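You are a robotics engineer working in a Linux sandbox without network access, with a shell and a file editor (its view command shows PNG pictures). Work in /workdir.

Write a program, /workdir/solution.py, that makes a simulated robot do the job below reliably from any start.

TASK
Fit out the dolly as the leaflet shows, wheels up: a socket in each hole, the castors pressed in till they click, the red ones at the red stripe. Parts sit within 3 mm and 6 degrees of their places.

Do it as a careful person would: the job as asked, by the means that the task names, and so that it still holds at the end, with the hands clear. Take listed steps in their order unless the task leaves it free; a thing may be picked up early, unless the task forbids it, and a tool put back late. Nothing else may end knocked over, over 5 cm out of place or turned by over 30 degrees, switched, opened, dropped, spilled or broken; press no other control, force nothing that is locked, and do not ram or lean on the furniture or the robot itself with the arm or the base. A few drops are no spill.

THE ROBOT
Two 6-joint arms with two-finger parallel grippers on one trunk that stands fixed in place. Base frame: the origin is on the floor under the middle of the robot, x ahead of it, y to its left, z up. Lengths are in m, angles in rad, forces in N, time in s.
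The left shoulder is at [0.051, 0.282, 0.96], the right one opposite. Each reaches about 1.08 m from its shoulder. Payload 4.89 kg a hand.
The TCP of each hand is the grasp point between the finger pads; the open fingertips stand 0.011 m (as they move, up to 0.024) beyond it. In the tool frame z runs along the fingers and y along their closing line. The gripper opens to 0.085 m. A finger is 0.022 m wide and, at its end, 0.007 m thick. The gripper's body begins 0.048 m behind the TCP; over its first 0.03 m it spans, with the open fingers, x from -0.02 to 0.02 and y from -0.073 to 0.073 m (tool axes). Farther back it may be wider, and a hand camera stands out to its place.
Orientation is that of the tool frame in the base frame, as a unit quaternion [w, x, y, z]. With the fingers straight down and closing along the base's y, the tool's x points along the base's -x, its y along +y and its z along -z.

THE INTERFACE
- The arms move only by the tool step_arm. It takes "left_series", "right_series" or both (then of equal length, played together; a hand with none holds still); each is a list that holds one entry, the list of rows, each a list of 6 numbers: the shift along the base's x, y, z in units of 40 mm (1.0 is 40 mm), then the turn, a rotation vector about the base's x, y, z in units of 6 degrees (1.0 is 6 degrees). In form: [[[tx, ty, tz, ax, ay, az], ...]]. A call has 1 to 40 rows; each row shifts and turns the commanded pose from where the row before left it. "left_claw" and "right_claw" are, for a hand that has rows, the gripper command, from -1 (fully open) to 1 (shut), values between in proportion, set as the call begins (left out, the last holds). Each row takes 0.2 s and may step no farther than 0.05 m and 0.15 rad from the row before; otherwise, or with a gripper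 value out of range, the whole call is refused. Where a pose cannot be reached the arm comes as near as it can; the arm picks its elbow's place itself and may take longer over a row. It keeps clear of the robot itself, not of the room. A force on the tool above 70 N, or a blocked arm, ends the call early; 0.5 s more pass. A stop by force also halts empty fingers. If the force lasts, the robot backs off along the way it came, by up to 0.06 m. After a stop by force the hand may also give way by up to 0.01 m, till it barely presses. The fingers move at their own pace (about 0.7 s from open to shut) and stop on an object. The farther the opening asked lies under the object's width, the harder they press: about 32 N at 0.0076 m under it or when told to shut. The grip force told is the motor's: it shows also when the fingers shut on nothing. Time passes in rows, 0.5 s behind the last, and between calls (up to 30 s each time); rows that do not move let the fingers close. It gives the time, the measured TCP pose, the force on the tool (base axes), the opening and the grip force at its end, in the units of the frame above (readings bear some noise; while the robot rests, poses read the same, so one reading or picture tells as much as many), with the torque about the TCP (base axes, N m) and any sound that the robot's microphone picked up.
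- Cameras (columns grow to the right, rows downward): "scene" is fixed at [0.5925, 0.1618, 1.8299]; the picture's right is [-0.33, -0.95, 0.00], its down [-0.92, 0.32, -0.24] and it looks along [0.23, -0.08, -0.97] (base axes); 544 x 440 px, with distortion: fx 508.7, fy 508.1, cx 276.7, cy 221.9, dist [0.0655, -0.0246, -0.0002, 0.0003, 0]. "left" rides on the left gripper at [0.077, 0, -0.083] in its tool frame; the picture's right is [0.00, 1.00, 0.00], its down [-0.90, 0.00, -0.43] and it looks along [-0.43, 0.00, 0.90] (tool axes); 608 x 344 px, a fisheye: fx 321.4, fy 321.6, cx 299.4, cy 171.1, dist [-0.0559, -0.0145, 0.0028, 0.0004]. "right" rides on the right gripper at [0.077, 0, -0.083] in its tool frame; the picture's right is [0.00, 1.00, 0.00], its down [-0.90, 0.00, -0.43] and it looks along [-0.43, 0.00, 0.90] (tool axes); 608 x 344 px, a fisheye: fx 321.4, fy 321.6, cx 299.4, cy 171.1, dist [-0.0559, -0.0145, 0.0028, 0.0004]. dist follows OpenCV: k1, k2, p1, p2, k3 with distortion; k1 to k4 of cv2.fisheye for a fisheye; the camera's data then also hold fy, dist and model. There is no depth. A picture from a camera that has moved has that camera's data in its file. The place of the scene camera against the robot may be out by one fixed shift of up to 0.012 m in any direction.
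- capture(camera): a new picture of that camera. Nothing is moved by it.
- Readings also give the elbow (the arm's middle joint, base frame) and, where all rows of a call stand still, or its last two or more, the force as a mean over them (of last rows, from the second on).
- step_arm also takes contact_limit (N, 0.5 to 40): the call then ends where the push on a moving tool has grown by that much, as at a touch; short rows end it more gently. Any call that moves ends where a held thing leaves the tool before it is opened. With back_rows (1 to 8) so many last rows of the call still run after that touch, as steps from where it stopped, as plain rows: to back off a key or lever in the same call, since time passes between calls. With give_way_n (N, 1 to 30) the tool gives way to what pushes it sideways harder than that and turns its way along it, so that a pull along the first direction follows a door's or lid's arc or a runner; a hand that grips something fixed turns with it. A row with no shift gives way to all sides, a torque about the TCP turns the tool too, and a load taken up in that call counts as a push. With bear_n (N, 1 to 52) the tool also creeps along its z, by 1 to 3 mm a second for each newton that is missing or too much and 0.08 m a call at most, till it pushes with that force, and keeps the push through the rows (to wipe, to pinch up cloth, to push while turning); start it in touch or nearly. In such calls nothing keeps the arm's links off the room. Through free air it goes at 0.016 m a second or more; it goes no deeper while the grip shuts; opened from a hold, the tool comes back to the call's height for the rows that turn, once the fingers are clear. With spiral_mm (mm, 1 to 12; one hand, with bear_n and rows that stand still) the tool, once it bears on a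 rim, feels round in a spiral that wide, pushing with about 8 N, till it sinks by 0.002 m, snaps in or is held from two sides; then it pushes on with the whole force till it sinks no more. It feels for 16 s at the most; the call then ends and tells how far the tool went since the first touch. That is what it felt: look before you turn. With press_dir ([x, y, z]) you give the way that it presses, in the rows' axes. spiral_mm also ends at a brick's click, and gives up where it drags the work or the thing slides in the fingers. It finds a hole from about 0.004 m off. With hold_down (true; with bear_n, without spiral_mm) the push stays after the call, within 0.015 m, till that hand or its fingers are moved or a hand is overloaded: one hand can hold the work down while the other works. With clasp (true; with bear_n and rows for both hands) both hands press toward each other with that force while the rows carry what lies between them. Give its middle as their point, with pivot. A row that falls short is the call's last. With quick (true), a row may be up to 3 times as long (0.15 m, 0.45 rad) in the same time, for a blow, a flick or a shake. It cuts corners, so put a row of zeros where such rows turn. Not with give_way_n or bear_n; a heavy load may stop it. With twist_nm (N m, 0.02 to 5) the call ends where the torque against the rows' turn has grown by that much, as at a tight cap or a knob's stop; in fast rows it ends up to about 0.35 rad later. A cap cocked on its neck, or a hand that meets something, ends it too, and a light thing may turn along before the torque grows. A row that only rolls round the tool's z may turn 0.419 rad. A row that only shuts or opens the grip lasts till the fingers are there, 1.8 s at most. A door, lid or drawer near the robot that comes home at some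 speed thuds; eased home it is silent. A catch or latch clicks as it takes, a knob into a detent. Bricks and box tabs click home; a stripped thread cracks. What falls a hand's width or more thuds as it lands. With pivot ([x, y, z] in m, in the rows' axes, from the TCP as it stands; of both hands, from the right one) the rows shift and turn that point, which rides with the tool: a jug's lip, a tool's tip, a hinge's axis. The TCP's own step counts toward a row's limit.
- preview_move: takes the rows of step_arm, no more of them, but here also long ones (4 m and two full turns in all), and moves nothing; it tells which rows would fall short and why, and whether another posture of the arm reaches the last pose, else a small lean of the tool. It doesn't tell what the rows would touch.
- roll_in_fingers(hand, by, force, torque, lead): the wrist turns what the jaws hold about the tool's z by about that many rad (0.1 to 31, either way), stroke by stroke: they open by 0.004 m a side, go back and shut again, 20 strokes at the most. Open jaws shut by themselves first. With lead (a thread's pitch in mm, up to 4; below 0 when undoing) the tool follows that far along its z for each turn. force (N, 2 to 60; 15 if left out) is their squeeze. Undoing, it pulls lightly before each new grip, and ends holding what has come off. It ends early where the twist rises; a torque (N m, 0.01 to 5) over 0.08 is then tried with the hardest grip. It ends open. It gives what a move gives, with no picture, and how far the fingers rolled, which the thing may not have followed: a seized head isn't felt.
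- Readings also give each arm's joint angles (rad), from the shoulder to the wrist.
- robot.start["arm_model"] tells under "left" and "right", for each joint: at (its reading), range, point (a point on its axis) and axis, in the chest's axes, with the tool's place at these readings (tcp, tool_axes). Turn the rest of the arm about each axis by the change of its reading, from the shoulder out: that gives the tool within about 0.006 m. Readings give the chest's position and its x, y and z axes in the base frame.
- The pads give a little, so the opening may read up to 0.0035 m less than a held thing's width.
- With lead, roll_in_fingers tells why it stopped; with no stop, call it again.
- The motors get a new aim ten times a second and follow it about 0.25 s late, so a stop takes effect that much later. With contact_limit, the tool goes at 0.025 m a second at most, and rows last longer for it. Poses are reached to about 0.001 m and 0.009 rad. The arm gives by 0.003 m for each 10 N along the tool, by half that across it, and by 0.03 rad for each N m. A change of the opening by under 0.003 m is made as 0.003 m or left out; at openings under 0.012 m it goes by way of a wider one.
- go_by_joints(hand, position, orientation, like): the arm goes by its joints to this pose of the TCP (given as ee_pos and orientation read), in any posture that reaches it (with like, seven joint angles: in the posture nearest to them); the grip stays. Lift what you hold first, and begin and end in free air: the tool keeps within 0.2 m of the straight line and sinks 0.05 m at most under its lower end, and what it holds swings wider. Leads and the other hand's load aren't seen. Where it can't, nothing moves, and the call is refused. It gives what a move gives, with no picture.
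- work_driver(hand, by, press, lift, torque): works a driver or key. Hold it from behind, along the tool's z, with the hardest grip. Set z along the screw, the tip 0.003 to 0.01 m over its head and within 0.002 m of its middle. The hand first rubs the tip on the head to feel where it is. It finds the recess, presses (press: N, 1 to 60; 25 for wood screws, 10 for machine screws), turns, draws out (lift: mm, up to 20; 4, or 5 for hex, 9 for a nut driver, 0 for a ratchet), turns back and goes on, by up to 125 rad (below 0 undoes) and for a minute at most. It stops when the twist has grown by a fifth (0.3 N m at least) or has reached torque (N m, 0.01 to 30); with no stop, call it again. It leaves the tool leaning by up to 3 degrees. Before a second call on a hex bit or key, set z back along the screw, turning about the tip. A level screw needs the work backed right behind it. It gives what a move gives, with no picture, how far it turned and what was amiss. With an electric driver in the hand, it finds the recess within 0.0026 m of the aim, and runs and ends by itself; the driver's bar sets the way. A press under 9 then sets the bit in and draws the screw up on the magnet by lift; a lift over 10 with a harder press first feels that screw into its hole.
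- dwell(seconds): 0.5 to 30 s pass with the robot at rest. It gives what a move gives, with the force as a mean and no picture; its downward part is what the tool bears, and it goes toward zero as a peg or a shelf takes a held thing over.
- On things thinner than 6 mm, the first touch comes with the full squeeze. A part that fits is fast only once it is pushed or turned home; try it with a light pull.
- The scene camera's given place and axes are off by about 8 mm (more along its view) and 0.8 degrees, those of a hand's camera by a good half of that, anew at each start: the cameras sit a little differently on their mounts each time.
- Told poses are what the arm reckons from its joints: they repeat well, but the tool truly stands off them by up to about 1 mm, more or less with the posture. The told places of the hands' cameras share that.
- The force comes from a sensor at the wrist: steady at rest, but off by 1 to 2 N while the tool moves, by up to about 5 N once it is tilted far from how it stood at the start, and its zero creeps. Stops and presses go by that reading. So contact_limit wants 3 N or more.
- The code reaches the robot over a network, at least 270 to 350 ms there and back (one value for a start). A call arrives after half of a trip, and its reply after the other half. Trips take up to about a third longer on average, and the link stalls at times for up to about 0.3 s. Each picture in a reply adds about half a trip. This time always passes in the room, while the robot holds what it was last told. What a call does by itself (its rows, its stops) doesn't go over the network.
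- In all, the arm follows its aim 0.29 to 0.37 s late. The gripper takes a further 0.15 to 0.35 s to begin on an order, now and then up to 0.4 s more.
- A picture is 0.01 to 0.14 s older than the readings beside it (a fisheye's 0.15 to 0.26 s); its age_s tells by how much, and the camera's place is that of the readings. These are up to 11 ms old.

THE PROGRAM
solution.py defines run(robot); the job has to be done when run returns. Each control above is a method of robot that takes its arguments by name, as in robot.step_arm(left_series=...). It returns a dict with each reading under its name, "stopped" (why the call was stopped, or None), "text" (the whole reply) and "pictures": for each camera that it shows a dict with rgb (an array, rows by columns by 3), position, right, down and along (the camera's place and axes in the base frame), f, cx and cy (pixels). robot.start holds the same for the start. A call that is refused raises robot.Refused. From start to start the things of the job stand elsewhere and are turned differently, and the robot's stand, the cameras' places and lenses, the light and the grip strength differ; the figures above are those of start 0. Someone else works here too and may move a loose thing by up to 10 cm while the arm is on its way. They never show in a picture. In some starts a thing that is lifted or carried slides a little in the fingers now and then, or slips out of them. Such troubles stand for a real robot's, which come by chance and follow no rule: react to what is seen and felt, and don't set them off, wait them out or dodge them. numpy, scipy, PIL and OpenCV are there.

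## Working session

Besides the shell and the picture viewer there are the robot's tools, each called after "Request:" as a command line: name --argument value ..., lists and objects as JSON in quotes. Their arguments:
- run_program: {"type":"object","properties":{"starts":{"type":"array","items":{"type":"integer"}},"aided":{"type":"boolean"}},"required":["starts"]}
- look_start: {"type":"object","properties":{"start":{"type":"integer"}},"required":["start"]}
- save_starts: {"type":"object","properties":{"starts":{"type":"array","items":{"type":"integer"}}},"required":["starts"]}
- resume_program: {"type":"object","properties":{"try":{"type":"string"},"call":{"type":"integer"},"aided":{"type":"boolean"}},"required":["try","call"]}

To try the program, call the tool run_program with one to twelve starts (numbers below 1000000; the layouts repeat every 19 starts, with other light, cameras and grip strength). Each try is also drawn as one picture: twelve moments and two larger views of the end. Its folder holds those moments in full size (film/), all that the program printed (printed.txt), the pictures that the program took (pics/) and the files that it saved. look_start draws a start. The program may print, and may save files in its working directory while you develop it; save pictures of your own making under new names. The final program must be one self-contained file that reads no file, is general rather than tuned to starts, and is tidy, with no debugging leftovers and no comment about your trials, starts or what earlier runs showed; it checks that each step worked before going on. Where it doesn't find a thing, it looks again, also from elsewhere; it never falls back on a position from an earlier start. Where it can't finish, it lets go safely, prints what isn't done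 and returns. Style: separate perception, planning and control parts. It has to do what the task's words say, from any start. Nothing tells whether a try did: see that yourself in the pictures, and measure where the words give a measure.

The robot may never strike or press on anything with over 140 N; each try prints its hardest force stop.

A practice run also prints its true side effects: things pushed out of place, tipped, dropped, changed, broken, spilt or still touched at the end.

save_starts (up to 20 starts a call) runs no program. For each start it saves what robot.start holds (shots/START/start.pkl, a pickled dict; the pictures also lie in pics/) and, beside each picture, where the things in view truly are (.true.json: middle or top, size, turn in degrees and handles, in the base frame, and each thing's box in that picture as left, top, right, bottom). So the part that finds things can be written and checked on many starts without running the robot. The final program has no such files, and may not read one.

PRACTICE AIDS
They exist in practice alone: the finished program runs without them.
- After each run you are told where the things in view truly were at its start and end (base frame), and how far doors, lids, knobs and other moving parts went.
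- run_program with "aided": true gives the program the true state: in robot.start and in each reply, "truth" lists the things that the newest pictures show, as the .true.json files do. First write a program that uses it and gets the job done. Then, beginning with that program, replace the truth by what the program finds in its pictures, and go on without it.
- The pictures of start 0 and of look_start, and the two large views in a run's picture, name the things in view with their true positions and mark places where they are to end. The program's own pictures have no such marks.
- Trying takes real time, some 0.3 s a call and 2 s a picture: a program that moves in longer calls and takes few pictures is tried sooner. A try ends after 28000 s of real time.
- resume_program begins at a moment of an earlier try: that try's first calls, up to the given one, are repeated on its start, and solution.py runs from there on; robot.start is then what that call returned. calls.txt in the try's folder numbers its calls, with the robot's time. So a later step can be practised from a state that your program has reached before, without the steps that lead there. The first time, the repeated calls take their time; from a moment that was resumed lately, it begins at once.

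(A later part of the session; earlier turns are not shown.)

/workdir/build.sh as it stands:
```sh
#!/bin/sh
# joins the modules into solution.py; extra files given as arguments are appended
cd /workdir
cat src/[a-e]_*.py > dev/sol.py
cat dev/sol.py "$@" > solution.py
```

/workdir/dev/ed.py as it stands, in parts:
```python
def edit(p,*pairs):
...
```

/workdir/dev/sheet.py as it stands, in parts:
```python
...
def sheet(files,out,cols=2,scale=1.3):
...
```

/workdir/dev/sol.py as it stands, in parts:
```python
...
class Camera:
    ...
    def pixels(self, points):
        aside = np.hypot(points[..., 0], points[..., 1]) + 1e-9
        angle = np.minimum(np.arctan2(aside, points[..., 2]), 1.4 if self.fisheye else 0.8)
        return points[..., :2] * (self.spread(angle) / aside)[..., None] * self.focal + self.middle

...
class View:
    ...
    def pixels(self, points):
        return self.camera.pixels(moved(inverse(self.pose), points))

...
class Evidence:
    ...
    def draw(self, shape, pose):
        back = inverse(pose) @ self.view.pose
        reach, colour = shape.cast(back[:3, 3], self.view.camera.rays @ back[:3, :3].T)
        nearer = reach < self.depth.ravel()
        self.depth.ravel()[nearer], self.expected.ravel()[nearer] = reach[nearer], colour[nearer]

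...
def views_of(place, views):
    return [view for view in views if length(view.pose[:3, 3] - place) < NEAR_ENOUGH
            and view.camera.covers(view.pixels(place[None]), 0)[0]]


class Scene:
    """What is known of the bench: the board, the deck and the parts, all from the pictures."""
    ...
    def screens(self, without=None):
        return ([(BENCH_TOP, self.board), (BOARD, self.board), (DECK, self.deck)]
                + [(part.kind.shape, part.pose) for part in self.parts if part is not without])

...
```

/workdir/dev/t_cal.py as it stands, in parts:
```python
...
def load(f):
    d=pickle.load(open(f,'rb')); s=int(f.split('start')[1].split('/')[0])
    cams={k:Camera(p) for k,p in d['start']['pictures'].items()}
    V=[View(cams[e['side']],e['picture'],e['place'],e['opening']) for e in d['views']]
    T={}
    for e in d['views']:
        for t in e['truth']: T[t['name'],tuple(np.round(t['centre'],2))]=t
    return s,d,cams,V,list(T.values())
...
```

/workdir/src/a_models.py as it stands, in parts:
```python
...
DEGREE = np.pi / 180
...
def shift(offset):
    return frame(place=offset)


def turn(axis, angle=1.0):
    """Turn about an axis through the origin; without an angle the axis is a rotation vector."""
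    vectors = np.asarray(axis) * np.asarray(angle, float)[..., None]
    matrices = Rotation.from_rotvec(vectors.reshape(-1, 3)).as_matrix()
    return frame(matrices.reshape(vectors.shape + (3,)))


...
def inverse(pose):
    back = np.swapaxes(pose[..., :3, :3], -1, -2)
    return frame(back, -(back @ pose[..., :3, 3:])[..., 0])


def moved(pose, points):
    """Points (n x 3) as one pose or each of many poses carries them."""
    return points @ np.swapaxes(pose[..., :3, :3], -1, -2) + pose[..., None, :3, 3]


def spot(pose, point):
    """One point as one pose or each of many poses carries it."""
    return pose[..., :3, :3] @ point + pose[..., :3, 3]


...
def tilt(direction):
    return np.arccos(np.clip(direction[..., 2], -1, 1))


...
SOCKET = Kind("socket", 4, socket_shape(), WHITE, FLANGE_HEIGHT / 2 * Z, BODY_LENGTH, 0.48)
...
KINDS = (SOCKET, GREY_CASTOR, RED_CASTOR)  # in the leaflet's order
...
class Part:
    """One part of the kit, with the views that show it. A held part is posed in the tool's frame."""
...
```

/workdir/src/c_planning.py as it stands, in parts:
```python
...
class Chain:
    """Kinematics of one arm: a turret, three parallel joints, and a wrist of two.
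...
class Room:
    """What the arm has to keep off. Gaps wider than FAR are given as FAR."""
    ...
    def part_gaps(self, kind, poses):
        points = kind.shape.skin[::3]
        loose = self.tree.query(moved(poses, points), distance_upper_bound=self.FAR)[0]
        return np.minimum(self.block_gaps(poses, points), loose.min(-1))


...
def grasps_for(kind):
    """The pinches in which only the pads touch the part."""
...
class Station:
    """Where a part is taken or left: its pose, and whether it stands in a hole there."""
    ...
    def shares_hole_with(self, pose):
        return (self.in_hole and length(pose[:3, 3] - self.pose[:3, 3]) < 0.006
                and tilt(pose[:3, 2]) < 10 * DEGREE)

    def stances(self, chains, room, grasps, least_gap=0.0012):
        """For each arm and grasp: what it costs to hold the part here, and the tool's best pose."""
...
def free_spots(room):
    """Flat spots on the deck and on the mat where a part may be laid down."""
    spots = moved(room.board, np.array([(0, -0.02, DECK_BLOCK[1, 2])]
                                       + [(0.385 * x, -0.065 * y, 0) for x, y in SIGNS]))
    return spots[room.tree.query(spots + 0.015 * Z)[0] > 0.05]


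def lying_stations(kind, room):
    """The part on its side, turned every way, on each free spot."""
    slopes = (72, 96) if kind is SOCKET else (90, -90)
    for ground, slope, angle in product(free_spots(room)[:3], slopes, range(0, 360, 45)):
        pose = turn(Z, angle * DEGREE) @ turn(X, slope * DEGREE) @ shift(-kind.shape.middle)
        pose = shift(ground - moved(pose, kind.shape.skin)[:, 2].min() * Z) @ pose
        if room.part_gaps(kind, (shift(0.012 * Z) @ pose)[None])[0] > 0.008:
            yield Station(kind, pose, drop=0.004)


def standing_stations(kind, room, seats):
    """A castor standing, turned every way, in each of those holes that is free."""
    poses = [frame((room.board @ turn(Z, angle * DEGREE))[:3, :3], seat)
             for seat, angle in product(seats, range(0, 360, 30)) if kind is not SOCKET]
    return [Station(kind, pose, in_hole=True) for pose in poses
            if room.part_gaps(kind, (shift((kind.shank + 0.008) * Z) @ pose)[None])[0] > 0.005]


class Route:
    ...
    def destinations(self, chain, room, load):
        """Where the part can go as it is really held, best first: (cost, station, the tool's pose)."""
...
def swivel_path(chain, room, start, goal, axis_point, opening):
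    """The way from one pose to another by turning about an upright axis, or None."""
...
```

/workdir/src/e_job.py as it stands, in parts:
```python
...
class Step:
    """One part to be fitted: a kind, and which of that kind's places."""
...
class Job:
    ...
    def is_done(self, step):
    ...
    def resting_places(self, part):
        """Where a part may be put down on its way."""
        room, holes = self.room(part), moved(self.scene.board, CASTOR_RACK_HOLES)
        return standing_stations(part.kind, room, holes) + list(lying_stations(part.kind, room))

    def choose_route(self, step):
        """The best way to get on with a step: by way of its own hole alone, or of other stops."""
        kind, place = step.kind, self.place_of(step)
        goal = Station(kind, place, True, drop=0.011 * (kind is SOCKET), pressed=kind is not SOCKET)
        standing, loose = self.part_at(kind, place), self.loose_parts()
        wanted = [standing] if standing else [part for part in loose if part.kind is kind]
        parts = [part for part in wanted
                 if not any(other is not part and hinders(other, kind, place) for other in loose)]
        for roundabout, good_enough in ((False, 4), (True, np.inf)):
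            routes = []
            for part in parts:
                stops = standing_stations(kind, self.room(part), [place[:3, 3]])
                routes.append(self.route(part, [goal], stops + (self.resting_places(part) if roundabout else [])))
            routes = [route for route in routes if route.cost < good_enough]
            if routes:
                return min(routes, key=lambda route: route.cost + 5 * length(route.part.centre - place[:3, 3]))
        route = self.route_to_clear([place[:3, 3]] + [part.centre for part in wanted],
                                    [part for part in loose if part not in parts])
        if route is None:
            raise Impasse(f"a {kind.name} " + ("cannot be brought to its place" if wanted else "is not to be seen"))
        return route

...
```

```bash
cd /workdir; cat dev/t_why.py; cat dev/t_plan.py; cat dev/hook.py; cat dev/lg.sh; ls runs/015_start39 runs/016_start39
```

```text
from t_col import *
K={k.name:k for k in KINDS}
for f in sorted(glob.glob('/workdir/runs/*/survey.pkl')):
    s,d,cams,V,T=load(f); c=pickle.load(open(f.replace('survey','cal'),'rb'))
    if sys.argv[1:] and str(s%19) not in sys.argv[1:]: continue
    S=Scene(c['B'],c['D']); S.parts=[Part(K[n],p) for n,p in c['parts'][:4]]
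    chains=[Chain(d['start'],h) for h in ('left','right')]
    for p in S.parts:
        room=Room(S.board,[q for q in S.parts if q is not p]); G=grasps_for(p.kind)
        cost,tools=Station(p.kind,p.pose).stances(chains,room,G); ok=np.isfinite(cost).any(0)
        if ok.sum()>3: continue
        L=inverse(S.board)@p.pose
        print(s%19,p.kind.name,(L[:3,3]*1000).round(),'x',L[:3,0].round(2),'z',L[:3,2].round(2),'ok',ok.sum())
        T0=p.pose@G.tools; ch=chains[int(L[0,3]>0)]; rows=[]
        for i in np.nonzero(T0[:,2,2]<-.5)[0]:
            j=ch.joints(T0[i]); rows.append((room.hand_gaps(T0[i][None],G.widths[i]+PLAY)[0]*1000,G.widths[i]*1000,tilt(-T0[i][:3,2])/DEGREE,ch.strain(j),room.arm_gaps(ch,j[None])[0]*1000,j[2],j[5],cost[:,i].min()))
        print(np.array(sorted(rows,reverse=True)[:6]))
        ims=[cv2.getRectSubPix(draw(v,[(p.kind.shape,p.pose)],2.5,S.screens()),(400,400),tuple(v.pixels(spot(p.pose,p.kind.shape.middle)[None])[0]*2.5)) for v in views_of(p.centre,V)[:3]]
        sheet(ims,'/workdir/v/a.png',3,1)
from t_col import *
K={k.name:k for k in NAMED.values()}
for k in K.values(): print(k.name,len(grasps_for(k).tools),np.unique(grasps_for(k).widths,return_counts=True))
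for f in sorted(glob.glob('/workdir/runs/*/survey.pkl')):
    s,d,cams,V,T=load(f); c=pickle.load(open(f.replace('survey','cal'),'rb'))
    if sys.argv[1:] and str(s) not in sys.argv[1:]: continue
    S=Scene(c['B'],c['D']); S.parts=[Part(K[n],p) for n,p in c['parts']]
    chains=[Chain(d['start'],h) for h in ('left','right')]; done=[]; out=[]; t=time.time()
    for kind in (SOCKET,GREY_CASTOR,RED_CASTOR):
        for pose in S.places(kind):
            for hop in range(4):
                goal=Station(kind,pose,True,0.011*(kind is SOCKET),kind is not SOCKET)
                R=[]
                for p in S.parts:
                    if p.kind is kind and p not in done:
                        room=Room(S.board,[q for q in S.parts if q is not p])
                        stops=[] if kind is SOCKET else list(standing_stations(kind,room,[pose[:3,3]]))
                        r=Route(chains,room,p,[goal],stops)
                        if r.cost>4: r=Route(chains,room,p,[goal],stops+list(lying_stations(kind,room))+([] if kind is SOCKET else list(standing_stations(kind,room,moved(S.board,CASTOR_RACK_HOLES)))))
                        R.append((r,room))
                r,room=min(R,key=lambda r:r[0].cost+5*length(r[0].part.centre-pose[:3,3]))
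                if not np.isfinite(r.cost): out.append('NONE'); done.append(r.part); r.part.pose=pose; break
                opts=r.destinations(chains[r.arm],room,Part(kind,inverse(r.grasp))); _,st,tool=opts[0]; sw=''
                if goal.pressed and goal.shares_hole_with(r.part.pose):
                    o=next((o for o in opts if goal.shares_hole_with(o[1].pose) and (o[1] is goal or o[0]<opts[0][0]+0.8) and swivel_path(chains[r.arm],room,r.part.pose@r.grasp,o[2],pose[:3,3],r.width) is not None),None)
                    sw='LIFT' if o is None else ''
                    if o: _,st,tool=o
                out.append(sw) if sw else None
                out.append('%s%s c%.1f w%d l%d>%d%s'%(kind.name[0],'LR'[r.arm],r.cost,r.width*1000,tilt(-(r.part.pose@r.grasp)[:3,2])/DEGREE,tilt(-tool[:3,2])/DEGREE,'' if st is goal else '~' if not st.in_hole else '*' if length(st.pose[:3,3]-pose[:3,3])<0.01 else '#'))
                r.part.pose=st.pose
                if st is goal: done.append(r.part); break
    print(s%19,'%.0fs'%(time.time()-t),'|'.join(out[4:]).replace(' w50',''))


# ---- practice only
import pickle, time
VERBOSE = True
def TRACE(name, where, r):
    if VERBOSE: print('   ', name, np.round(where, 3 if np.ndim(where) else 1), np.round(r, 2))
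class Logged:
    def __init__(self, robot):
        self.robot, self.start, self.shots, self.calls, self.t = robot, robot.start, [], 0, 0
    def capture(self, **kw):
        self.calls += 1
        r = self.robot.capture(**kw); self.last_truth = r.get('truth'); return r
    def step_arm(self, **kw):
        self.calls += 1
        r = self.robot.step_arm(**kw); self.t = r['t']
        h = 'left' if 'left_series' in kw else 'right'
        if r['stopped'] or 'heard' in r['text']:
            print('    #%d' % self.calls, h[0], np.round(r[h + '_ee_pos'], 4), 'F', r[h + '_contact_force'], 'w', r[h + '_grip_width'], str(r['stopped'])[:70], [l for l in r['text'].splitlines() if l.startswith('heard')])
        return r
MID = {SOCKET: np.array([0, 0, -0.006]), GREY_CASTOR: np.array([0.011, 0, 0.0195]), RED_CASTOR: np.array([0.017, 0, 0.0195])}
NAMES = {SOCKET: 'castor socket', GREY_CASTOR: 'grey castor', RED_CASTOR: 'red braked castor'}
def versus(robot, kind, pose):
    T = [t for t in (robot.last_truth or []) if t['name'] == NAMES[kind]]
    if not T: return ''
    c = spot(pose, MID[kind]); t = min(T, key=lambda t: length(c - t['centre']))
    yaw = np.degrees(np.arctan2(pose[1, 0], pose[0, 0]))
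    return 'err %s yaw %.0f tilt %.0f/%.0f' % (np.round((c - t['centre']) * 1000, 1), 0 if kind is SOCKET else (yaw - t['yaw'] + 180) % 360 - 180, tilt(pose[:3, 2]) / DEGREE, t['tilt'])
def _wrap():
    take, held, confirm, leave, lower = Job.take, Scene.find_held, Scene.confirm, Job.leave, Arm.lower_into
    def take2(self, route):
        p = route.part
        print('#%d t%.0f take %s %s %s cost %.1f w%.0f lean %.0f' % (self.robot.calls, self.robot.t, p.kind.name, np.round(spot(inverse(self.scene.board), p.centre) * 1000), self.arm.side, route.cost, route.width * 1000, tilt(-(p.pose @ route.grasp)[:3, 2]) / DEGREE))
        take(self, route)
    def held2(self, load, view):
        before = load.pose; r = held(self, load, view)
        ROBOT.shots.append(dict(tag='held', call=ROBOT.calls, rgb=view.rgb, side=[a.side for a in JOB.arms if a.camera is view.camera][0], tool=view.tool, mm=view.millimetres, kind=load.kind.name, before=view.tool @ before, after=None if r is None else view.tool @ r, truth=ROBOT.last_truth, parts=[(p.kind.name, p.pose) for p in self.parts]))
        if r is not None and ROBOT.last_truth: print('        ', versus(ROBOT, load.kind, view.tool @ r), '| before', versus(ROBOT, load.kind, view.tool @ before))
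        return r
    def confirm2(self, part, view):
        before = part.pose; r = confirm(self, part, view)
        ROBOT.shots.append(dict(tag='confirm', call=ROBOT.calls, rgb=view.rgb, side=[a.side for a in JOB.arms if a.camera is view.camera][0], tool=view.tool, mm=view.millimetres, kind=part.kind.name, before=before, after=part.pose if r else None, truth=ROBOT.last_truth, parts=[(p.kind.name, p.pose) for p in self.parts if p is not part]))
        if ROBOT.last_truth: print('        ', versus(ROBOT, part.kind, part.pose), 'reg', np.round((view.tool - view.told)[:3, 3] * 1000, 1))
        return r
    def leave2(self, station):
        print('    leave', 'pressed' if station.pressed else 'hole' if station.in_hole else 'lying', np.round(spot(inverse(self.scene.board), station.pose[:3, 3]) * 1000), 'lean %.0f' % (tilt(-self.arm.pose[:3, 2]) / DEGREE), 'F', self.arm.force)
        leave(self, station)
    def lower2(self, floor, inside):
        p, c = self.pose, ROBOT.calls; r = lower(self, floor, inside); print('    lowered', r, 'calls %d left %.1f' % (ROBOT.calls - c, (self.height - floor) * 1000), np.round((self.pose - p)[:2, 3] * 1000, 1)); return r
    Job.take, Scene.find_held, Scene.confirm, Job.leave, Arm.lower_into = take2, held2, confirm2, leave2, lower2
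_wrap()
def run(robot):
    global ROBOT, JOB
    import io, contextlib, traceback
    ROBOT = Logged(robot); JOB = job = Job(ROBOT); t0 = time.time(); out = io.StringIO()
    with contextlib.redirect_stdout(out):
        try:
            try: job.do()
            except Impasse as reason: print(f"Stopping: {reason}.")
            job.finish()
        except Exception: print(traceback.format_exc())
    open('log.txt', 'w').write(out.getvalue())
    lines = out.getvalue().splitlines()
    print('\n'.join(l[:110] for l in lines if l.startswith(('Looking', 'Searching', 'Stopping', 'Not done', 'Traceback')))[-700:])
    print('moves %d calls %d t %.0f real %.0f' % (sum(' take ' in l for l in lines), ROBOT.calls, ROBOT.t, time.time() - t0))
    if job.scene: pickle.dump(dict(shots=ROBOT.shots, board=job.scene.board, deck=job.scene.deck, cams={a.side: {k: v for k, v in vars(a.camera).items() if k != 'rays'} for a in job.arms}), open('shots.pkl', 'wb'))
#!/bin/sh
# compact log: lg.sh RUN [from-call] [lines]
sed -e 's/stopped in row [0-9]* ([a-z]* hand): //; s/the force on the tool changed by as *m*u*c*h*/touch/; s/ castor//; s/  */ /g; s/ | before err/ |/; s/ yaw / y/g; s/ tilt / t/g; s/ \[\]$//' /workdir/runs/$1*/log.txt | awk -v f=${2:-0} '{ if (match($0,/^#[0-9]+/)) c=substr($0,2,RLENGTH-1)+0; if (c>=f) print }' | head -${3:-1000} | cut -c1-130
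runs/015_start39:
calls.txt
film
film.png
pics
printed.txt
solution.py

runs/016_start39:
calls.txt
film
film.png
pics
printed.txt
solution.py
```

```bash
cd /workdir/dev; time python t_why.py 14
```

```text
real	0m0.956s
user	0m1.159s
sys	0m0.088s
```

```bash
cd /workdir/dev; cat t_col.py | head -40; cat > t_why2.py <<'E'
from t_col import *
K={k.name:k for k in KINDS}
for f in sorted(glob.glob('/workdir/runs/*/survey.pkl')):
    s,d,cams,V,T=load(f); c=pickle.load(open(f.replace('survey','cal'),'rb'))
    if sys.argv[1:] and str(s%19) not in sys.argv[1:]: continue
    S=Scene(c['B'],c['D']); S.parts=[Part(K[n],p) for n,p in c['parts']]
    chains=[Chain(d['start'],h) for h in ('left','right')]
    S.parts=[p for p in S.parts if p.kind is not SOCKET]
    for p in S.parts:
        room=Room(S.board,[q for q in S.parts if q is not p]); G=grasps_for(p.kind)
        cost,tools=Station(p.kind,p.pose).stances(chains,room,G); ok=np.isfinite(cost).any(0)
        L=inverse(S.board)@p.pose
        print(s%19,p.kind.name,(L[:3,3]*1000).round(),'x',L[:3,0].round(2),'z',L[:3,2].round(2),'ok',ok.sum(), np.unique(G.widths[ok].round(3),return_counts=True))
        if ok.sum()<25:
            for i in np.nonzero(ok)[0]: print('   ',G.widths[i].round(3),G.tools[i][:3,2].round(2),G.tools[i][:3,0].round(2),cost[:,i].round(1), (tilt(-tools[0,i][:3,2])/DEGREE).round())
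            ims=[cv2.getRectSubPix(draw(v,[(p.kind.shape,p.pose)],2.5,S.screens()),(400,400),tuple(v.pixels(spot(p.pose,p.kind.shape.middle)[None])[0]*2.5)) for v in views_of(p.centre,V)[:3]]
            sheet(ims,'/workdir/v/a.png',3,1)
E
python t_why2.py 14
```

```text
from t_cal import *
NAMED={'castor socket':SOCKET,'grey castor':GREY_CASTOR,'red braked castor':RED_CASTOR}
MID={SOCKET:np.array([0,0,-0.006]),GREY_CASTOR:np.array([0.011,0,0.0195]),RED_CASTOR:np.array([0.017,0,0.0195])}
def loadcal(f):
    s,d,cams,V,T=load(f); c=pickle.load(open(f.replace('survey','cal'),'rb'))
    for h in cams: cams[h].mount=c['mounts'][h]
    for v,t in zip(V,c['tools']): v.tool=t
    return s,V,T,c['B'],c['D']
def refit(kind,pose,V,screens,reaches=(5,3,2)):
    back=inverse(np.array([v.pose for v in V]))
    x,n,b=fit_edges([(v,kind.shape) for v in V],lambda x:back@pose@twist(x,kind.centre),np.array([.003]*3+[.15]*3),reaches,screens)
    return pose@twist(x,kind.centre),b.sum()/max(n.sum(),1)
if __name__=='__main__':
  rows=[]
  for f in sorted(glob.glob('/workdir/runs/*/survey.pkl')):
    s,V,T,B,D=loadcal(f); P=[]
    for t in T:
        k=NAMED.get(t['name'])
        if k is None: continue
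        near=[v for v in V if length(v.pose[:3,3]-t['centre'])<0.42]; best=(None,0)
        if k is SOCKET: Rs=[turn(Z,a*DEGREE)@turn(X,t['tilt']*DEGREE) for a in (range(0,360,20) if t['tilt']>5 else [0])]
        else: Rs=[turn(Z,t['yaw']*DEGREE)@turn(X,sg*t['tilt']*DEGREE)@turn(Y,p*DEGREE) for sg in (-1,1) for p in ((0,) if t['tilt'] in (0,91) else range(-60,61,15))]
        for R in Rs:
            pose=shift(t['centre'])@R@shift(-MID[k]); r=refit(k,pose,near,[(BOARD,B),(DECK,D)])
            if r[1]>best[1]: best=r
        P.append((k,best[0],best[1]))
    print(s,[(k.name[0],round(q,2)) for k,p,q in P])
    refs=[]
    for iv,v in enumerate(V):
        rays=v.camera.rays[::3]@v.pose[:3,:3].T; eye=v.pose[:3,3]; depth=np.full(len(rays),np.inf); col=np.full(len(rays),-1)
        for sh,p in [(Shape([Solid(corners(block((-.6,.55),(-.2,.18),(-.1,-.0121))),BENCH,spacing=1)]),B),(BOARD,B),(DECK,D),(finger_shape(v.millimetres),v.tool)]+[(k.shape,p) for k,p,q in P]:
            b=inverse(p); r,c=sh.cast(spot(b,eye),rays@b[:3,:3].T)
            if sh is finger_shape(v.millimetres): c=c*0-1
            if sh is DECK: c=np.where(c==RED,9,c)
            col=np.where(r<depth,c,col); depth=np.minimum(r,depth)
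        col[depth>0.45]=-1
        L=np.log(cv2.GaussianBlur(v.rgb.astype(np.float32),(0,0),0.8)+6).reshape(-1,3)[::3]; F=np.c_[L[:,0]-L[:,1],L[:,2]-L[:,1],L[:,1]]
        g=np.median(F[col==GREEN],0); w=np.median(F[col==WOOD],0); refs.append(np.r_[g,w-g])
        for c in range(10):
            i=np.nonzero(col==c)[0]; i=RANDOM.permutation(i)[:300]
14 red castor [248. 134.  16.] x [ 0.89  0.46 -0.01] z [ 0.46 -0.89  0.  ] ok 60 (array([0.05, 0.07, 0.07]), array([40, 12,  8]))
14 red castor [377. -48.  16.] x [-0.63 -0.77  0.  ] z [ 0.77 -0.63 -0.01] ok 107 (array([0.05, 0.07, 0.07, 0.07]), array([51, 16, 20, 20]))
14 grey castor [-260.  -17.   17.] x [ 0.08 -0.11  0.99] z [ 0.19 -0.98 -0.12] ok 10 (array([0.03]), array([10]))
    0.032 [-0.87  0.   -0.5 ] [-0.5   0.    0.87] [1.  1.2] 37.0
    0.032 [-0.87  0.   -0.5 ] [ 0.5   0.   -0.87] [1.6 1.2] 37.0
    0.032 [-0.97  0.   -0.26] [-0.26  0.    0.97] [0.6 inf] 22.0
    0.032 [-0.97  0.   -0.26] [ 0.26  0.   -0.97] [ 1. inf] 22.0
    0.032 [-1.  0. -0.] [-0.  0.  1.] [0.6 inf] 8.0
    0.032 [-1.  0. -0.] [ 0.  0. -1.] [ 1. inf] 8.0
    0.032 [-0.97  0.    0.26] [0.26 0.   0.97] [0.7 inf] 9.0
    0.032 [-0.97  0.    0.26] [-0.26  0.   -0.97] [ 1. inf] 9.0
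    0.032 [-0.87  0.    0.5 ] [0.5  0.   0.87] [0.7 inf] 23.0
    0.032 [-0.87  0.    0.5 ] [-0.5   0.   -0.87] [1.2 inf] 23.0
14 grey castor [-366.  -63.   16.] x [1.   0.   0.02] z [ 0.   -1.   -0.02] ok 89 (array([0.05, 0.07, 0.07, 0.07]), array([45,  8, 20, 16]))
```

View /workdir/v/a.png

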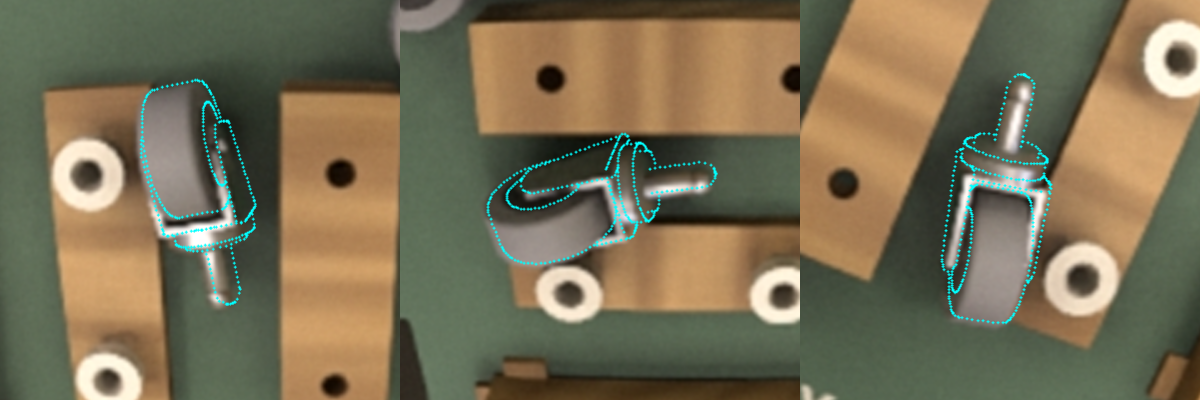

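```bash
cd /workdir; cat > /tmp/e1.py <<'E'
import sys; sys.path.insert(0,'dev')
from ed import edit
edit('src/c_planning.py',
(('def lying_stations(kind, room):','def standing_stations('),
'''def stands_on_edge(part):
    return part.kind is not SOCKET and abs(part.pose[2, 0]) > 0.5


def lying_stations(part, room):
    """The part on its side, turned every way, on each free spot.

    A castor on its edge can be held by its sides only: left half way over, it settles on its side.
    """
    kind = part.kind
    slopes = (72, 96) if kind is SOCKET else (90, -90)
    rolls = (0, -45, 45) if stands_on_edge(part) else (0,)
    for ground, slope, roll, angle in product(free_spots(room)[:3], slopes, rolls, range(0, 360, 45)):
        pose = turn(Z, angle * DEGREE) @ turn(X, slope * DEGREE) @ turn(Z, roll * DEGREE)
        pose = pose @ shift(-kind.shape.middle)
        pose = shift(ground - moved(pose, kind.shape.skin)[:, 2].min() * Z) @ pose
        if room.part_gaps(kind, (shift(0.012 * Z) @ pose)[None])[0] > 0.008:
            yield Station(kind, pose, drop=0.004)


'''))
edit('src/e_job.py',
('list(lying_stations(part.kind, room))','list(lying_stations(part, room))'),
('[part for part in loose if part not in parts])','[part for part in loose if part not in parts or stands_on_edge(part)])'))
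E
cat dev/ed.py; python /tmp/e1.py; ./build.sh dev/hook.py; sed -n '/^def lying_stations/,/^class Route/p' src/c_planning.py
cat > dev/t_plan2.py <<'E'
# plans a whole job offline with the Job's own choose_route
from t_col import *
K={k.name:k for k in KINDS}
class A: pass
for f in sorted(glob.glob('/workdir/runs/*/survey.pkl')):
    s,d,cams,V,T=load(f); c=pickle.load(open(f.replace('survey','cal'),'rb'))
    if sys.argv[1:] and str(s) not in sys.argv[1:]: continue
    J=Job.__new__(Job); J.scene=S=Scene(c['B'],c['D']); S.parts=[Part(K[n],p) for n,p in c['parts']]
    J.arms=[A(),A()]
    for a,h in zip(J.arms,('left','right')): a.chain=Chain(d['start'],h)
    J.steps=[Step(k,i) for k in KINDS for i in range(k.count)]; J.shunned=[]; out=[]; t=time.time()
    for _ in range(30):
        step=next((x for x in J.steps if not J.is_done(x)),None)
        if step is None: break
        try: r=J.choose_route(step)
        except Impasse as e: out.append(str(e)); break
        room=J.room(r.part); ch=J.arms[r.arm].chain; goal=r.goals[0]; kind=r.part.kind
        opts=r.destinations(ch,room,Part(kind,inverse(r.grasp))); _,st,tool=opts[0]; sw=''
        if goal.pressed and goal.shares_hole_with(r.part.pose):
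            o=next((o for o in opts if goal.shares_hole_with(o[1].pose) and (o[1] is goal or o[0]<opts[0][0]+0.8) and swivel_path(ch,room,r.part.pose@r.grasp,o[2],goal.pose[:3,3],r.width) is not None),None)
            if o: _,st,tool=o
            else: out.append('LIFT')
        out.append('%s%s c%.1f w%d l%d>%d%s'%(kind.name[0],'LR'[r.arm],r.cost,r.width*1000,tilt(-(r.part.pose@r.grasp)[:3,2])/DEGREE,tilt(-tool[:3,2])/DEGREE,'' if st.pressed else '~' if not st.in_hole else '*'))
        r.part.pose=st.pose; step.clicked=st.pressed
        if not st.in_hole and stands_on_edge(r.part):
            r.part.pose=min((st.pose@turn(Z,a*DEGREE) for a in (-45,45)),key=lambda p:abs(p[2,0])); r.part.pose[2,3]=st.pose[2,3]+ (moved(st.pose,kind.shape.skin)[:,2].min()-moved(r.part.pose,kind.shape.skin)[:,2].min())
    print(s%19,'%.0fs'%(time.time()-t),'|'.join(out[4:]).replace(' w50',''))
E
cd dev; python t_plan2.py 71
```

```text
def edit(p,*pairs):
    s=open(p).read()
    for a,b in pairs:
        if isinstance(a,tuple):
            i=s.index(a[0]); j=s.index(a[1],i) if a[1] else len(s); s=s[:i]+b+s[j:]
        else:
            assert s.count(a)==1,(p,a,s.count(a)); s=s.replace(a,b)
    open(p,'w').write(s)
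def lying_stations(part, room):
    """The part on its side, turned every way, on each free spot.

    A castor on its edge can be held by its sides only: left half way over, it settles on its side.
    """
    kind = part.kind
    slopes = (72, 96) if kind is SOCKET else (90, -90)
    rolls = (0, -45, 45) if stands_on_edge(part) else (0,)
    for ground, slope, roll, angle in product(free_spots(room)[:3], slopes, rolls, range(0, 360, 45)):
        pose = turn(Z, angle * DEGREE) @ turn(X, slope * DEGREE) @ turn(Z, roll * DEGREE)
        pose = pose @ shift(-kind.shape.middle)
        pose = shift(ground - moved(pose, kind.shape.skin)[:, 2].min() * Z) @ pose
        if room.part_gaps(kind, (shift(0.012 * Z) @ pose)[None])[0] > 0.008:
            yield Station(kind, pose, drop=0.004)


def standing_stations(kind, room, seats):
    """A castor standing, turned every way, in each of those holes that is free."""
    poses = [frame((room.board @ turn(Z, angle * DEGREE))[:3, :3], seat)
             for seat, angle in product(seats, range(0, 360, 30)) if kind is not SOCKET]
    return [Station(kind, pose, in_hole=True) for pose in poses
            if room.part_gaps(kind, (shift((kind.shank + 0.008) * Z) @ pose)[None])[0] > 0.005]


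class Route:
14 10s gL c2.0 l31>60*|gL c0.1 l14>15|gL c6.8 w32 l7>44~|gR c1.3 l44>45|rR c2.2 l30>59*|rR c0.4 l15>14|rR c1.5 l45>45
```

Request:
run_program --starts '[71,39,68,72]' --aided true

```text
start 71: the program ran to its end; ended at 698 s after 255 calls; force stops 0; side effects: none; picture: runs/017_start71/film.png
truly, at the start (base frame, m): castor socket middle [0.845, 0.265, 0.767], turned -90.0 degrees; castor socket middle [0.755, 0.265, 0.767], turned -90.0 degrees; castor socket middle [0.842, -0.124, 0.767], turned 179.0 degrees; castor socket middle [0.695, -0.188, 0.767], turned -167.0 degrees; grey castor middle [0.768, 0.305, 0.777], turned -141.0 degrees; grey castor middle [0.722, 0.405, 0.768], turned -90.0 degrees; red braked castor middle [0.929, -0.222, 0.767], turned -63.0 degrees; red braked castor middle [0.732, -0.331, 0.767], turned 141.0 degrees; dolly deck middle [0.805, 0.05, 0.766], turned -90.0 degrees; green work board middle [0.805, 0.05, 0.761], turned -90.0 degrees
truly, at the end (base frame, m): castor socket middle [0.871, 0.158, 0.774], turned -23.0 degrees; castor socket middle [0.739, 0.158, 0.774], turned -132.0 degrees; castor socket middle [0.871, -0.059, 0.774], turned 135.0 degrees; castor socket middle [0.739, -0.058, 0.774], turned -13.0 degrees; grey castor middle [0.739, 0.147, 0.809], turned -91.0 degrees; grey castor middle [0.871, 0.147, 0.809], turned -91.0 degrees; red braked castor middle [0.871, -0.075, 0.809], turned -90.0 degrees; red braked castor middle [0.739, -0.075, 0.809], turned -90.0 degrees

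moves 11 calls 255 t 698 real 324

start 39: the program ran to its end; ended at 779 s after 280 calls; force stops 0; side effects: none; picture: runs/017_start39/film.png
truly, at the start (base frame, m): castor socket middle [0.945, 0.165, 0.767], turned -90.0 degrees; castor socket middle [0.765, 0.133, 0.767], turned -10.0 degrees; castor socket middle [0.87, -0.31, 0.767], turned -26.0 degrees; castor socket middle [0.806, -0.264, 0.767], turned 113.0 degrees; grey castor middle [0.873, 0.321, 0.768], turned 84.0 degrees; grey castor middle [0.783, 0.262, 0.768], turned 131.0 degrees; red braked castor middle [0.937, -0.41, 0.767], turned 45.0 degrees; red braked castor middle [0.812, -0.45, 0.767], turned -178.0 degrees
truly, at the end (base frame, m): castor socket middle [0.971, 0.057, 0.774], turned -82.0 degrees; castor socket middle [0.971, -0.159, 0.774], turned 65.0 degrees; castor socket middle [0.839, -0.159, 0.774], turned -41.0 degrees; grey castor middle [0.839, 0.046, 0.809], turned -90.0 degrees; grey castor middle [0.971, 0.046, 0.809], turned -91.0 degrees; red braked castor middle [0.839, -0.176, 0.809], turned -89.0 degrees; red braked castor middle [0.971, -0.176, 0.809], turned -89.0 degrees

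moves 13 calls 280 t 778 real 353

start 68: the program ran to its end; ended at 906 s after 323 calls; force stops 0; side effects: none; picture: runs/017_start68/film.png
truly, at the start (base frame, m): castor socket middle [0.829, 0.125, 0.767], turned 71.0 degrees; castor socket middle [0.673, 0.141, 0.767], turned 105.0 degrees; castor socket middle [0.845, -0.299, 0.767], turned -114.0 degrees; castor socket middle [0.757, -0.298, 0.767], turned 104.0 degrees; grey castor middle [0.792, 0.322, 0.768], turned 93.0 degrees; grey castor middle [0.762, 0.216, 0.768], turned 68.0 degrees; red braked castor middle [0.909, -0.381, 0.767], turned -26.0 degrees; red braked castor middle [0.742, -0.365, 0.798], turned 74.0 degrees; dolly deck middle [0.805, -0.05, 0.766], turned -90.0 degrees; green work board middle [0.805, -0.05, 0.761], turned -90.0 degrees
truly, at the end (base frame, m): castor socket middle [0.871, 0.058, 0.774], turned 142.0 degrees; castor socket middle [0.739, -0.158, 0.774], turned 137.0 degrees; castor socket middle [0.871, -0.158, 0.774], turned 153.0 degrees; castor socket middle [0.739, 0.058, 0.774], turned -24.0 degrees; grey castor middle [0.871, 0.047, 0.809], turned -90.0 degrees; grey castor middle [0.739, 0.047, 0.809], turned -90.0 degrees; red braked castor middle [0.739, -0.175, 0.809], turned -89.0 degrees; red braked castor middle [0.871, -0.175, 0.809], turned -89.0 degrees
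Looking again: the fingers did not shut on the socket as they should.
moves 15 calls 323 t 905 real 404

start 72: the program ran to its end; ended at 743 s after 271 calls; force stops 0; side effects: none; picture: runs/017_start72/film.png
truly, at the start (base frame, m): castor socket middle [0.865, 0.179, 0.767], turned 39.0 degrees; castor socket middle [0.717, 0.205, 0.767], turned 20.0 degrees; castor socket middle [0.95, -0.173, 0.767], turned -179.0 degrees; castor socket middle [0.763, -0.185, 0.763], turned -179.0 degrees; grey castor middle [0.895, 0.299, 0.801], turned -90.0 degrees; grey castor middle [0.816, 0.373, 0.768], turned 115.0 degrees; red braked castor middle [0.969, -0.273, 0.767], turned 2.0 degrees; red braked castor middle [0.764, -0.246, 0.778], turned 4.0 degrees; dolly deck middle [0.855, 0.0, 0.766], turned -90.0 degrees; green work board middle [0.855, 0.0, 0.761], turned -90.0 degrees
truly, at the end (base frame, m): castor socket middle [0.92, 0.107, 0.774], turned -35.0 degrees; castor socket middle [0.789, 0.108, 0.774], turned -44.0 degrees; castor socket middle [0.92, -0.108, 0.774], turned 105.0 degrees; castor socket middle [0.788, -0.108, 0.774], turned 44.0 degrees; grey castor middle [0.921, 0.096, 0.809], turned -89.0 degrees; grey castor middle [0.789, 0.097, 0.809], turned -89.0 degrees; red braked castor middle [0.788, -0.125, 0.809], turned -90.0 degrees; red braked castor middle [0.92, -0.126, 0.809], turned -89.0 degrees

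moves 12 calls 271 t 743 real 353
```

```bash
cd /workdir; for s in 71 39 68 72; do echo == $s; dev/lg.sh 017_start$s | grep "take\|leave\|Look\|lowered\|slid\|heard" | cut -c1-110 | grep -v "lowered True calls [12] " | grep -v "leave hole\|snap" ; done
```

```text
== 71
#24 t83 take socket [-215. 40. 26.] left cost 0.8 w28 lean 0
#42 t140 take socket [174. 37. 26.] right cost 0.9 w28 lean 10
#59 t185 take socket [-215. -50. 26.] left cost 0.8 w28 lean 0
#76 t228 take socket [ 238. -110. 26.] right cost 0.8 w28 lean 0
#93 t277 take grey [-353. -103. 15.] left cost 2.0 w50 lean 31
#109 t320 take grey [-119. 73. 77.] left cost 0.1 w50 lean 15
 slid 2.1 [0.6 0.6 0.6 0.6 0.6 0.46]
 leave pressed [-108. 66. 37.] lean 16 F [-0.9 1.6 2.7]
#130 t369 take grey [-252. -57. 25.] left cost 6.8 w32 lean 8
 leave lying [ 8. -1. 49.] lean 45 F [-0.9 2.9 0.2]
#151 t434 take grey [-22. -41. 43.] right cost 1.5 w50 lean 46
 leave pressed [-108. -66. 37.] lean 46 F [1.3 1.3 2.4]
#175 t494 take red [278. 105. 16.] right cost 2.2 w50 lean 30
 slid 3.3 [0.54 0.54 0.38 0.37 0.34 0.5 ]
 lowered True calls 7 left 4.2 [ 1.8 -1.7]
#197 t549 take red [101. 55. 78.] right cost 0.4 w50 lean 15
 leave pressed [108. 66. 37.] lean 15 F [0.4 0. 4.2]
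#216 t592 take red [399. -83. 15.] right cost 1.5 w50 lean 46
 slid 2.0 [0.72 0.72 0.72 0.71 0.71 0.71]
 leave pressed [108. -66. 37.] lean 48 F [1.3 1.6 2.8]
== 39
#24 t85 take socket [-215. 40. 26.] left cost 1.5 w28 lean 30
#41 t130 take socket [259. -35. 26.] right cost 1.2 w28 lean 20
#58 t176 take socket [-183. -140. 26.] left cost 0.9 w28 lean 0
#76 t229 take socket [213. -99. 26.] right cost 0.8 w28 lean 0
 slid 1.1 [0.53 0.51 0.51 0.51 0.25 0.49]
#93 t280 take grey [-327. -108. 15.] left cost 4.5 w50 lean 1
#110 t332 take grey [-323. -50. 70.] left cost 2.8 w50 lean 21
#126 t377 take grey [-102. 55. 77.] left cost 0.6 w50 lean 30
 leave pressed [-108. 66. 37.] lean 31 F [ 1.5 1.7 -0.1]
#147 t425 take grey [-372. -11. 15.] left cost 3.7 w50 lean 1
#163 t469 take grey [-323. -50. 70.] left cost 0.2 w50 lean 0
 leave pressed [-108. -66. 37.] lean 1 F [-0.3 0.5 3.1]
#190 t541 take red [379. -90. 16.] right cost 3.5 w50 lean 31
 lowered True calls 3 left 2.4 [-0.5 -0.5]
#208 t586 take red [106. 53. 78.] right cost 1.1 w50 lean 33
 leave pressed [108. 66. 37.] lean 34 F [2.8 3.2 2.8]
#227 t632 take red [378. 44. 16.] right cost 3.2 w50 lean 3
#243 t674 take red [ 96. -72. 78.] right cost 0.0 w50 lean 0
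 slid 0.9 [0.52 0.52 0.52 0.51 0.42 0.35]
 leave pressed [108. -66. 37.] lean 0 F [-1.3 1.4 4.7]
== 68
#24 t82 take socket [-175. 23. 26.] left cost 0.9 w28 lean 10
#41 t127 take socket [249. 40. 25.] right cost 0.8 w28 lean 0
#60 t183 take socket [-191. -132. 26.] left cost 0.8 w28 lean 0
Looking again: the fingers did not shut on the socket as they should.
#75 t231 take socket [248. -48. 26.] right cost 0.8 w28 lean 0
#92 t277 take socket [-230. -113. 5.] right cost 7.0 w15 lean 45
 leave lying [ -6. -20. 43.] lean 39 F [ 1.1 -0.9 1.6]
#113 t344 take socket [ -5. -21. 42.] left cost 2.3 w28 lean 43
#129 t386 take grey [-375. 7. 16.] left cost 2.5 w50 lean 16
#145 t432 take grey [-323. -50. 70.] left cost 0.0 w50 lean 15
 leave pressed [-108. 66. 37.] lean 14 F [-1.4 0.5 2.8]
#170 t494 take grey [-262. -24. 16.] left cost 5.8 w72 lean 11
 leave lying [-396. -46. 16.] lean 0 F [ 0.7 -0.3 0.8]
#190 t559 take grey [-383. -85. 16.] left cost 1.9 w50 lean 31
 slid 0.6 [0.46 0.47 0.32 0.46 0.46 0.35]
#206 t602 take grey [-114. -54. 77.] left cost 0.0 w50 lean 0
 leave pressed [-108. -66. 37.] lean 1 F [-0.1 -2.3 5.3]
#226 t651 take red [312. -63. 67.] right cost 0.0 w50 lean 23
 leave pressed [108. 66. 37.] lean 14 F [0.3 0.1 3. ]
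#252 t714 take red [348. 92. 16.] right cost 5.7 w65 lean 1
 leave lying [-19. -37. 44.] lean 0 F [0.2 0. 1.5]
#272 t770 take red [ 22. -23. 43.] right cost 1.9 w50 lean 16
#288 t811 take red [ 96. -71. 79.] right cost 0.0 w50 lean 15
 leave pressed [108. -66. 37.] lean 15 F [ 0.2 -0.2 2.3]
== 72
#24 t84 take socket [-179. 10. 26.] left cost 1.1 w28 lean 10
#41 t130 take socket [173. 95. 26.] right cost 1.3 w28 lean 20
 lowered True calls 4 left -1.5 [0.4 0.3]
#61 t182 take socket [-205. -138. 26.] left cost 0.8 w28 lean 0
#77 t221 take socket [175. -93. 14.] left cost 2.3 w28 lean 33
#93 t267 take grey [-297. 40. 70.] left cost 0.1 w50 lean 21
 slid 1.2 [0.62 0.61 0.62 0.52 0.62 0.43]
 leave pressed [-108. 66. 37.] lean 22 F [-0.8 0.7 3.2]
#118 t325 take grey [-384. -21. 15.] left cost 2.0 w50 lean 16
#134 t366 take grey [-119. -58. 79.] left cost 0.0 w50 lean 3
 leave pressed [-108. -66. 37.] lean 1 F [0.1 0.4 1.8]
#154 t423 take red [225. -93. 21.] right cost 5.5 w72 lean 8
 leave lying [-19. -3. 44.] lean 30 F [2.1 0.5 0.5]
#173 t483 take red [ 20. -17. 44.] right cost 1.5 w50 lean 47
 leave pressed [108. 66. 37.] lean 45 F [ 1.9 -0.6 -3.6]
#201 t547 take red [294. 111. 15.] right cost 5.8 w72 lean 15
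 leave lying [-19. -37. 44.] lean 15 F [ 1.3 -0.8 -1. ]
#220 t603 take red [ 20. -24. 43.] right cost 1.9 w50 lean 17
#236 t645 take red [ 96. -71. 79.] right cost 0.0 w50 lean 0
 leave pressed [108. -66. 37.] lean 0 F [5.1 2.3 3.5]
```

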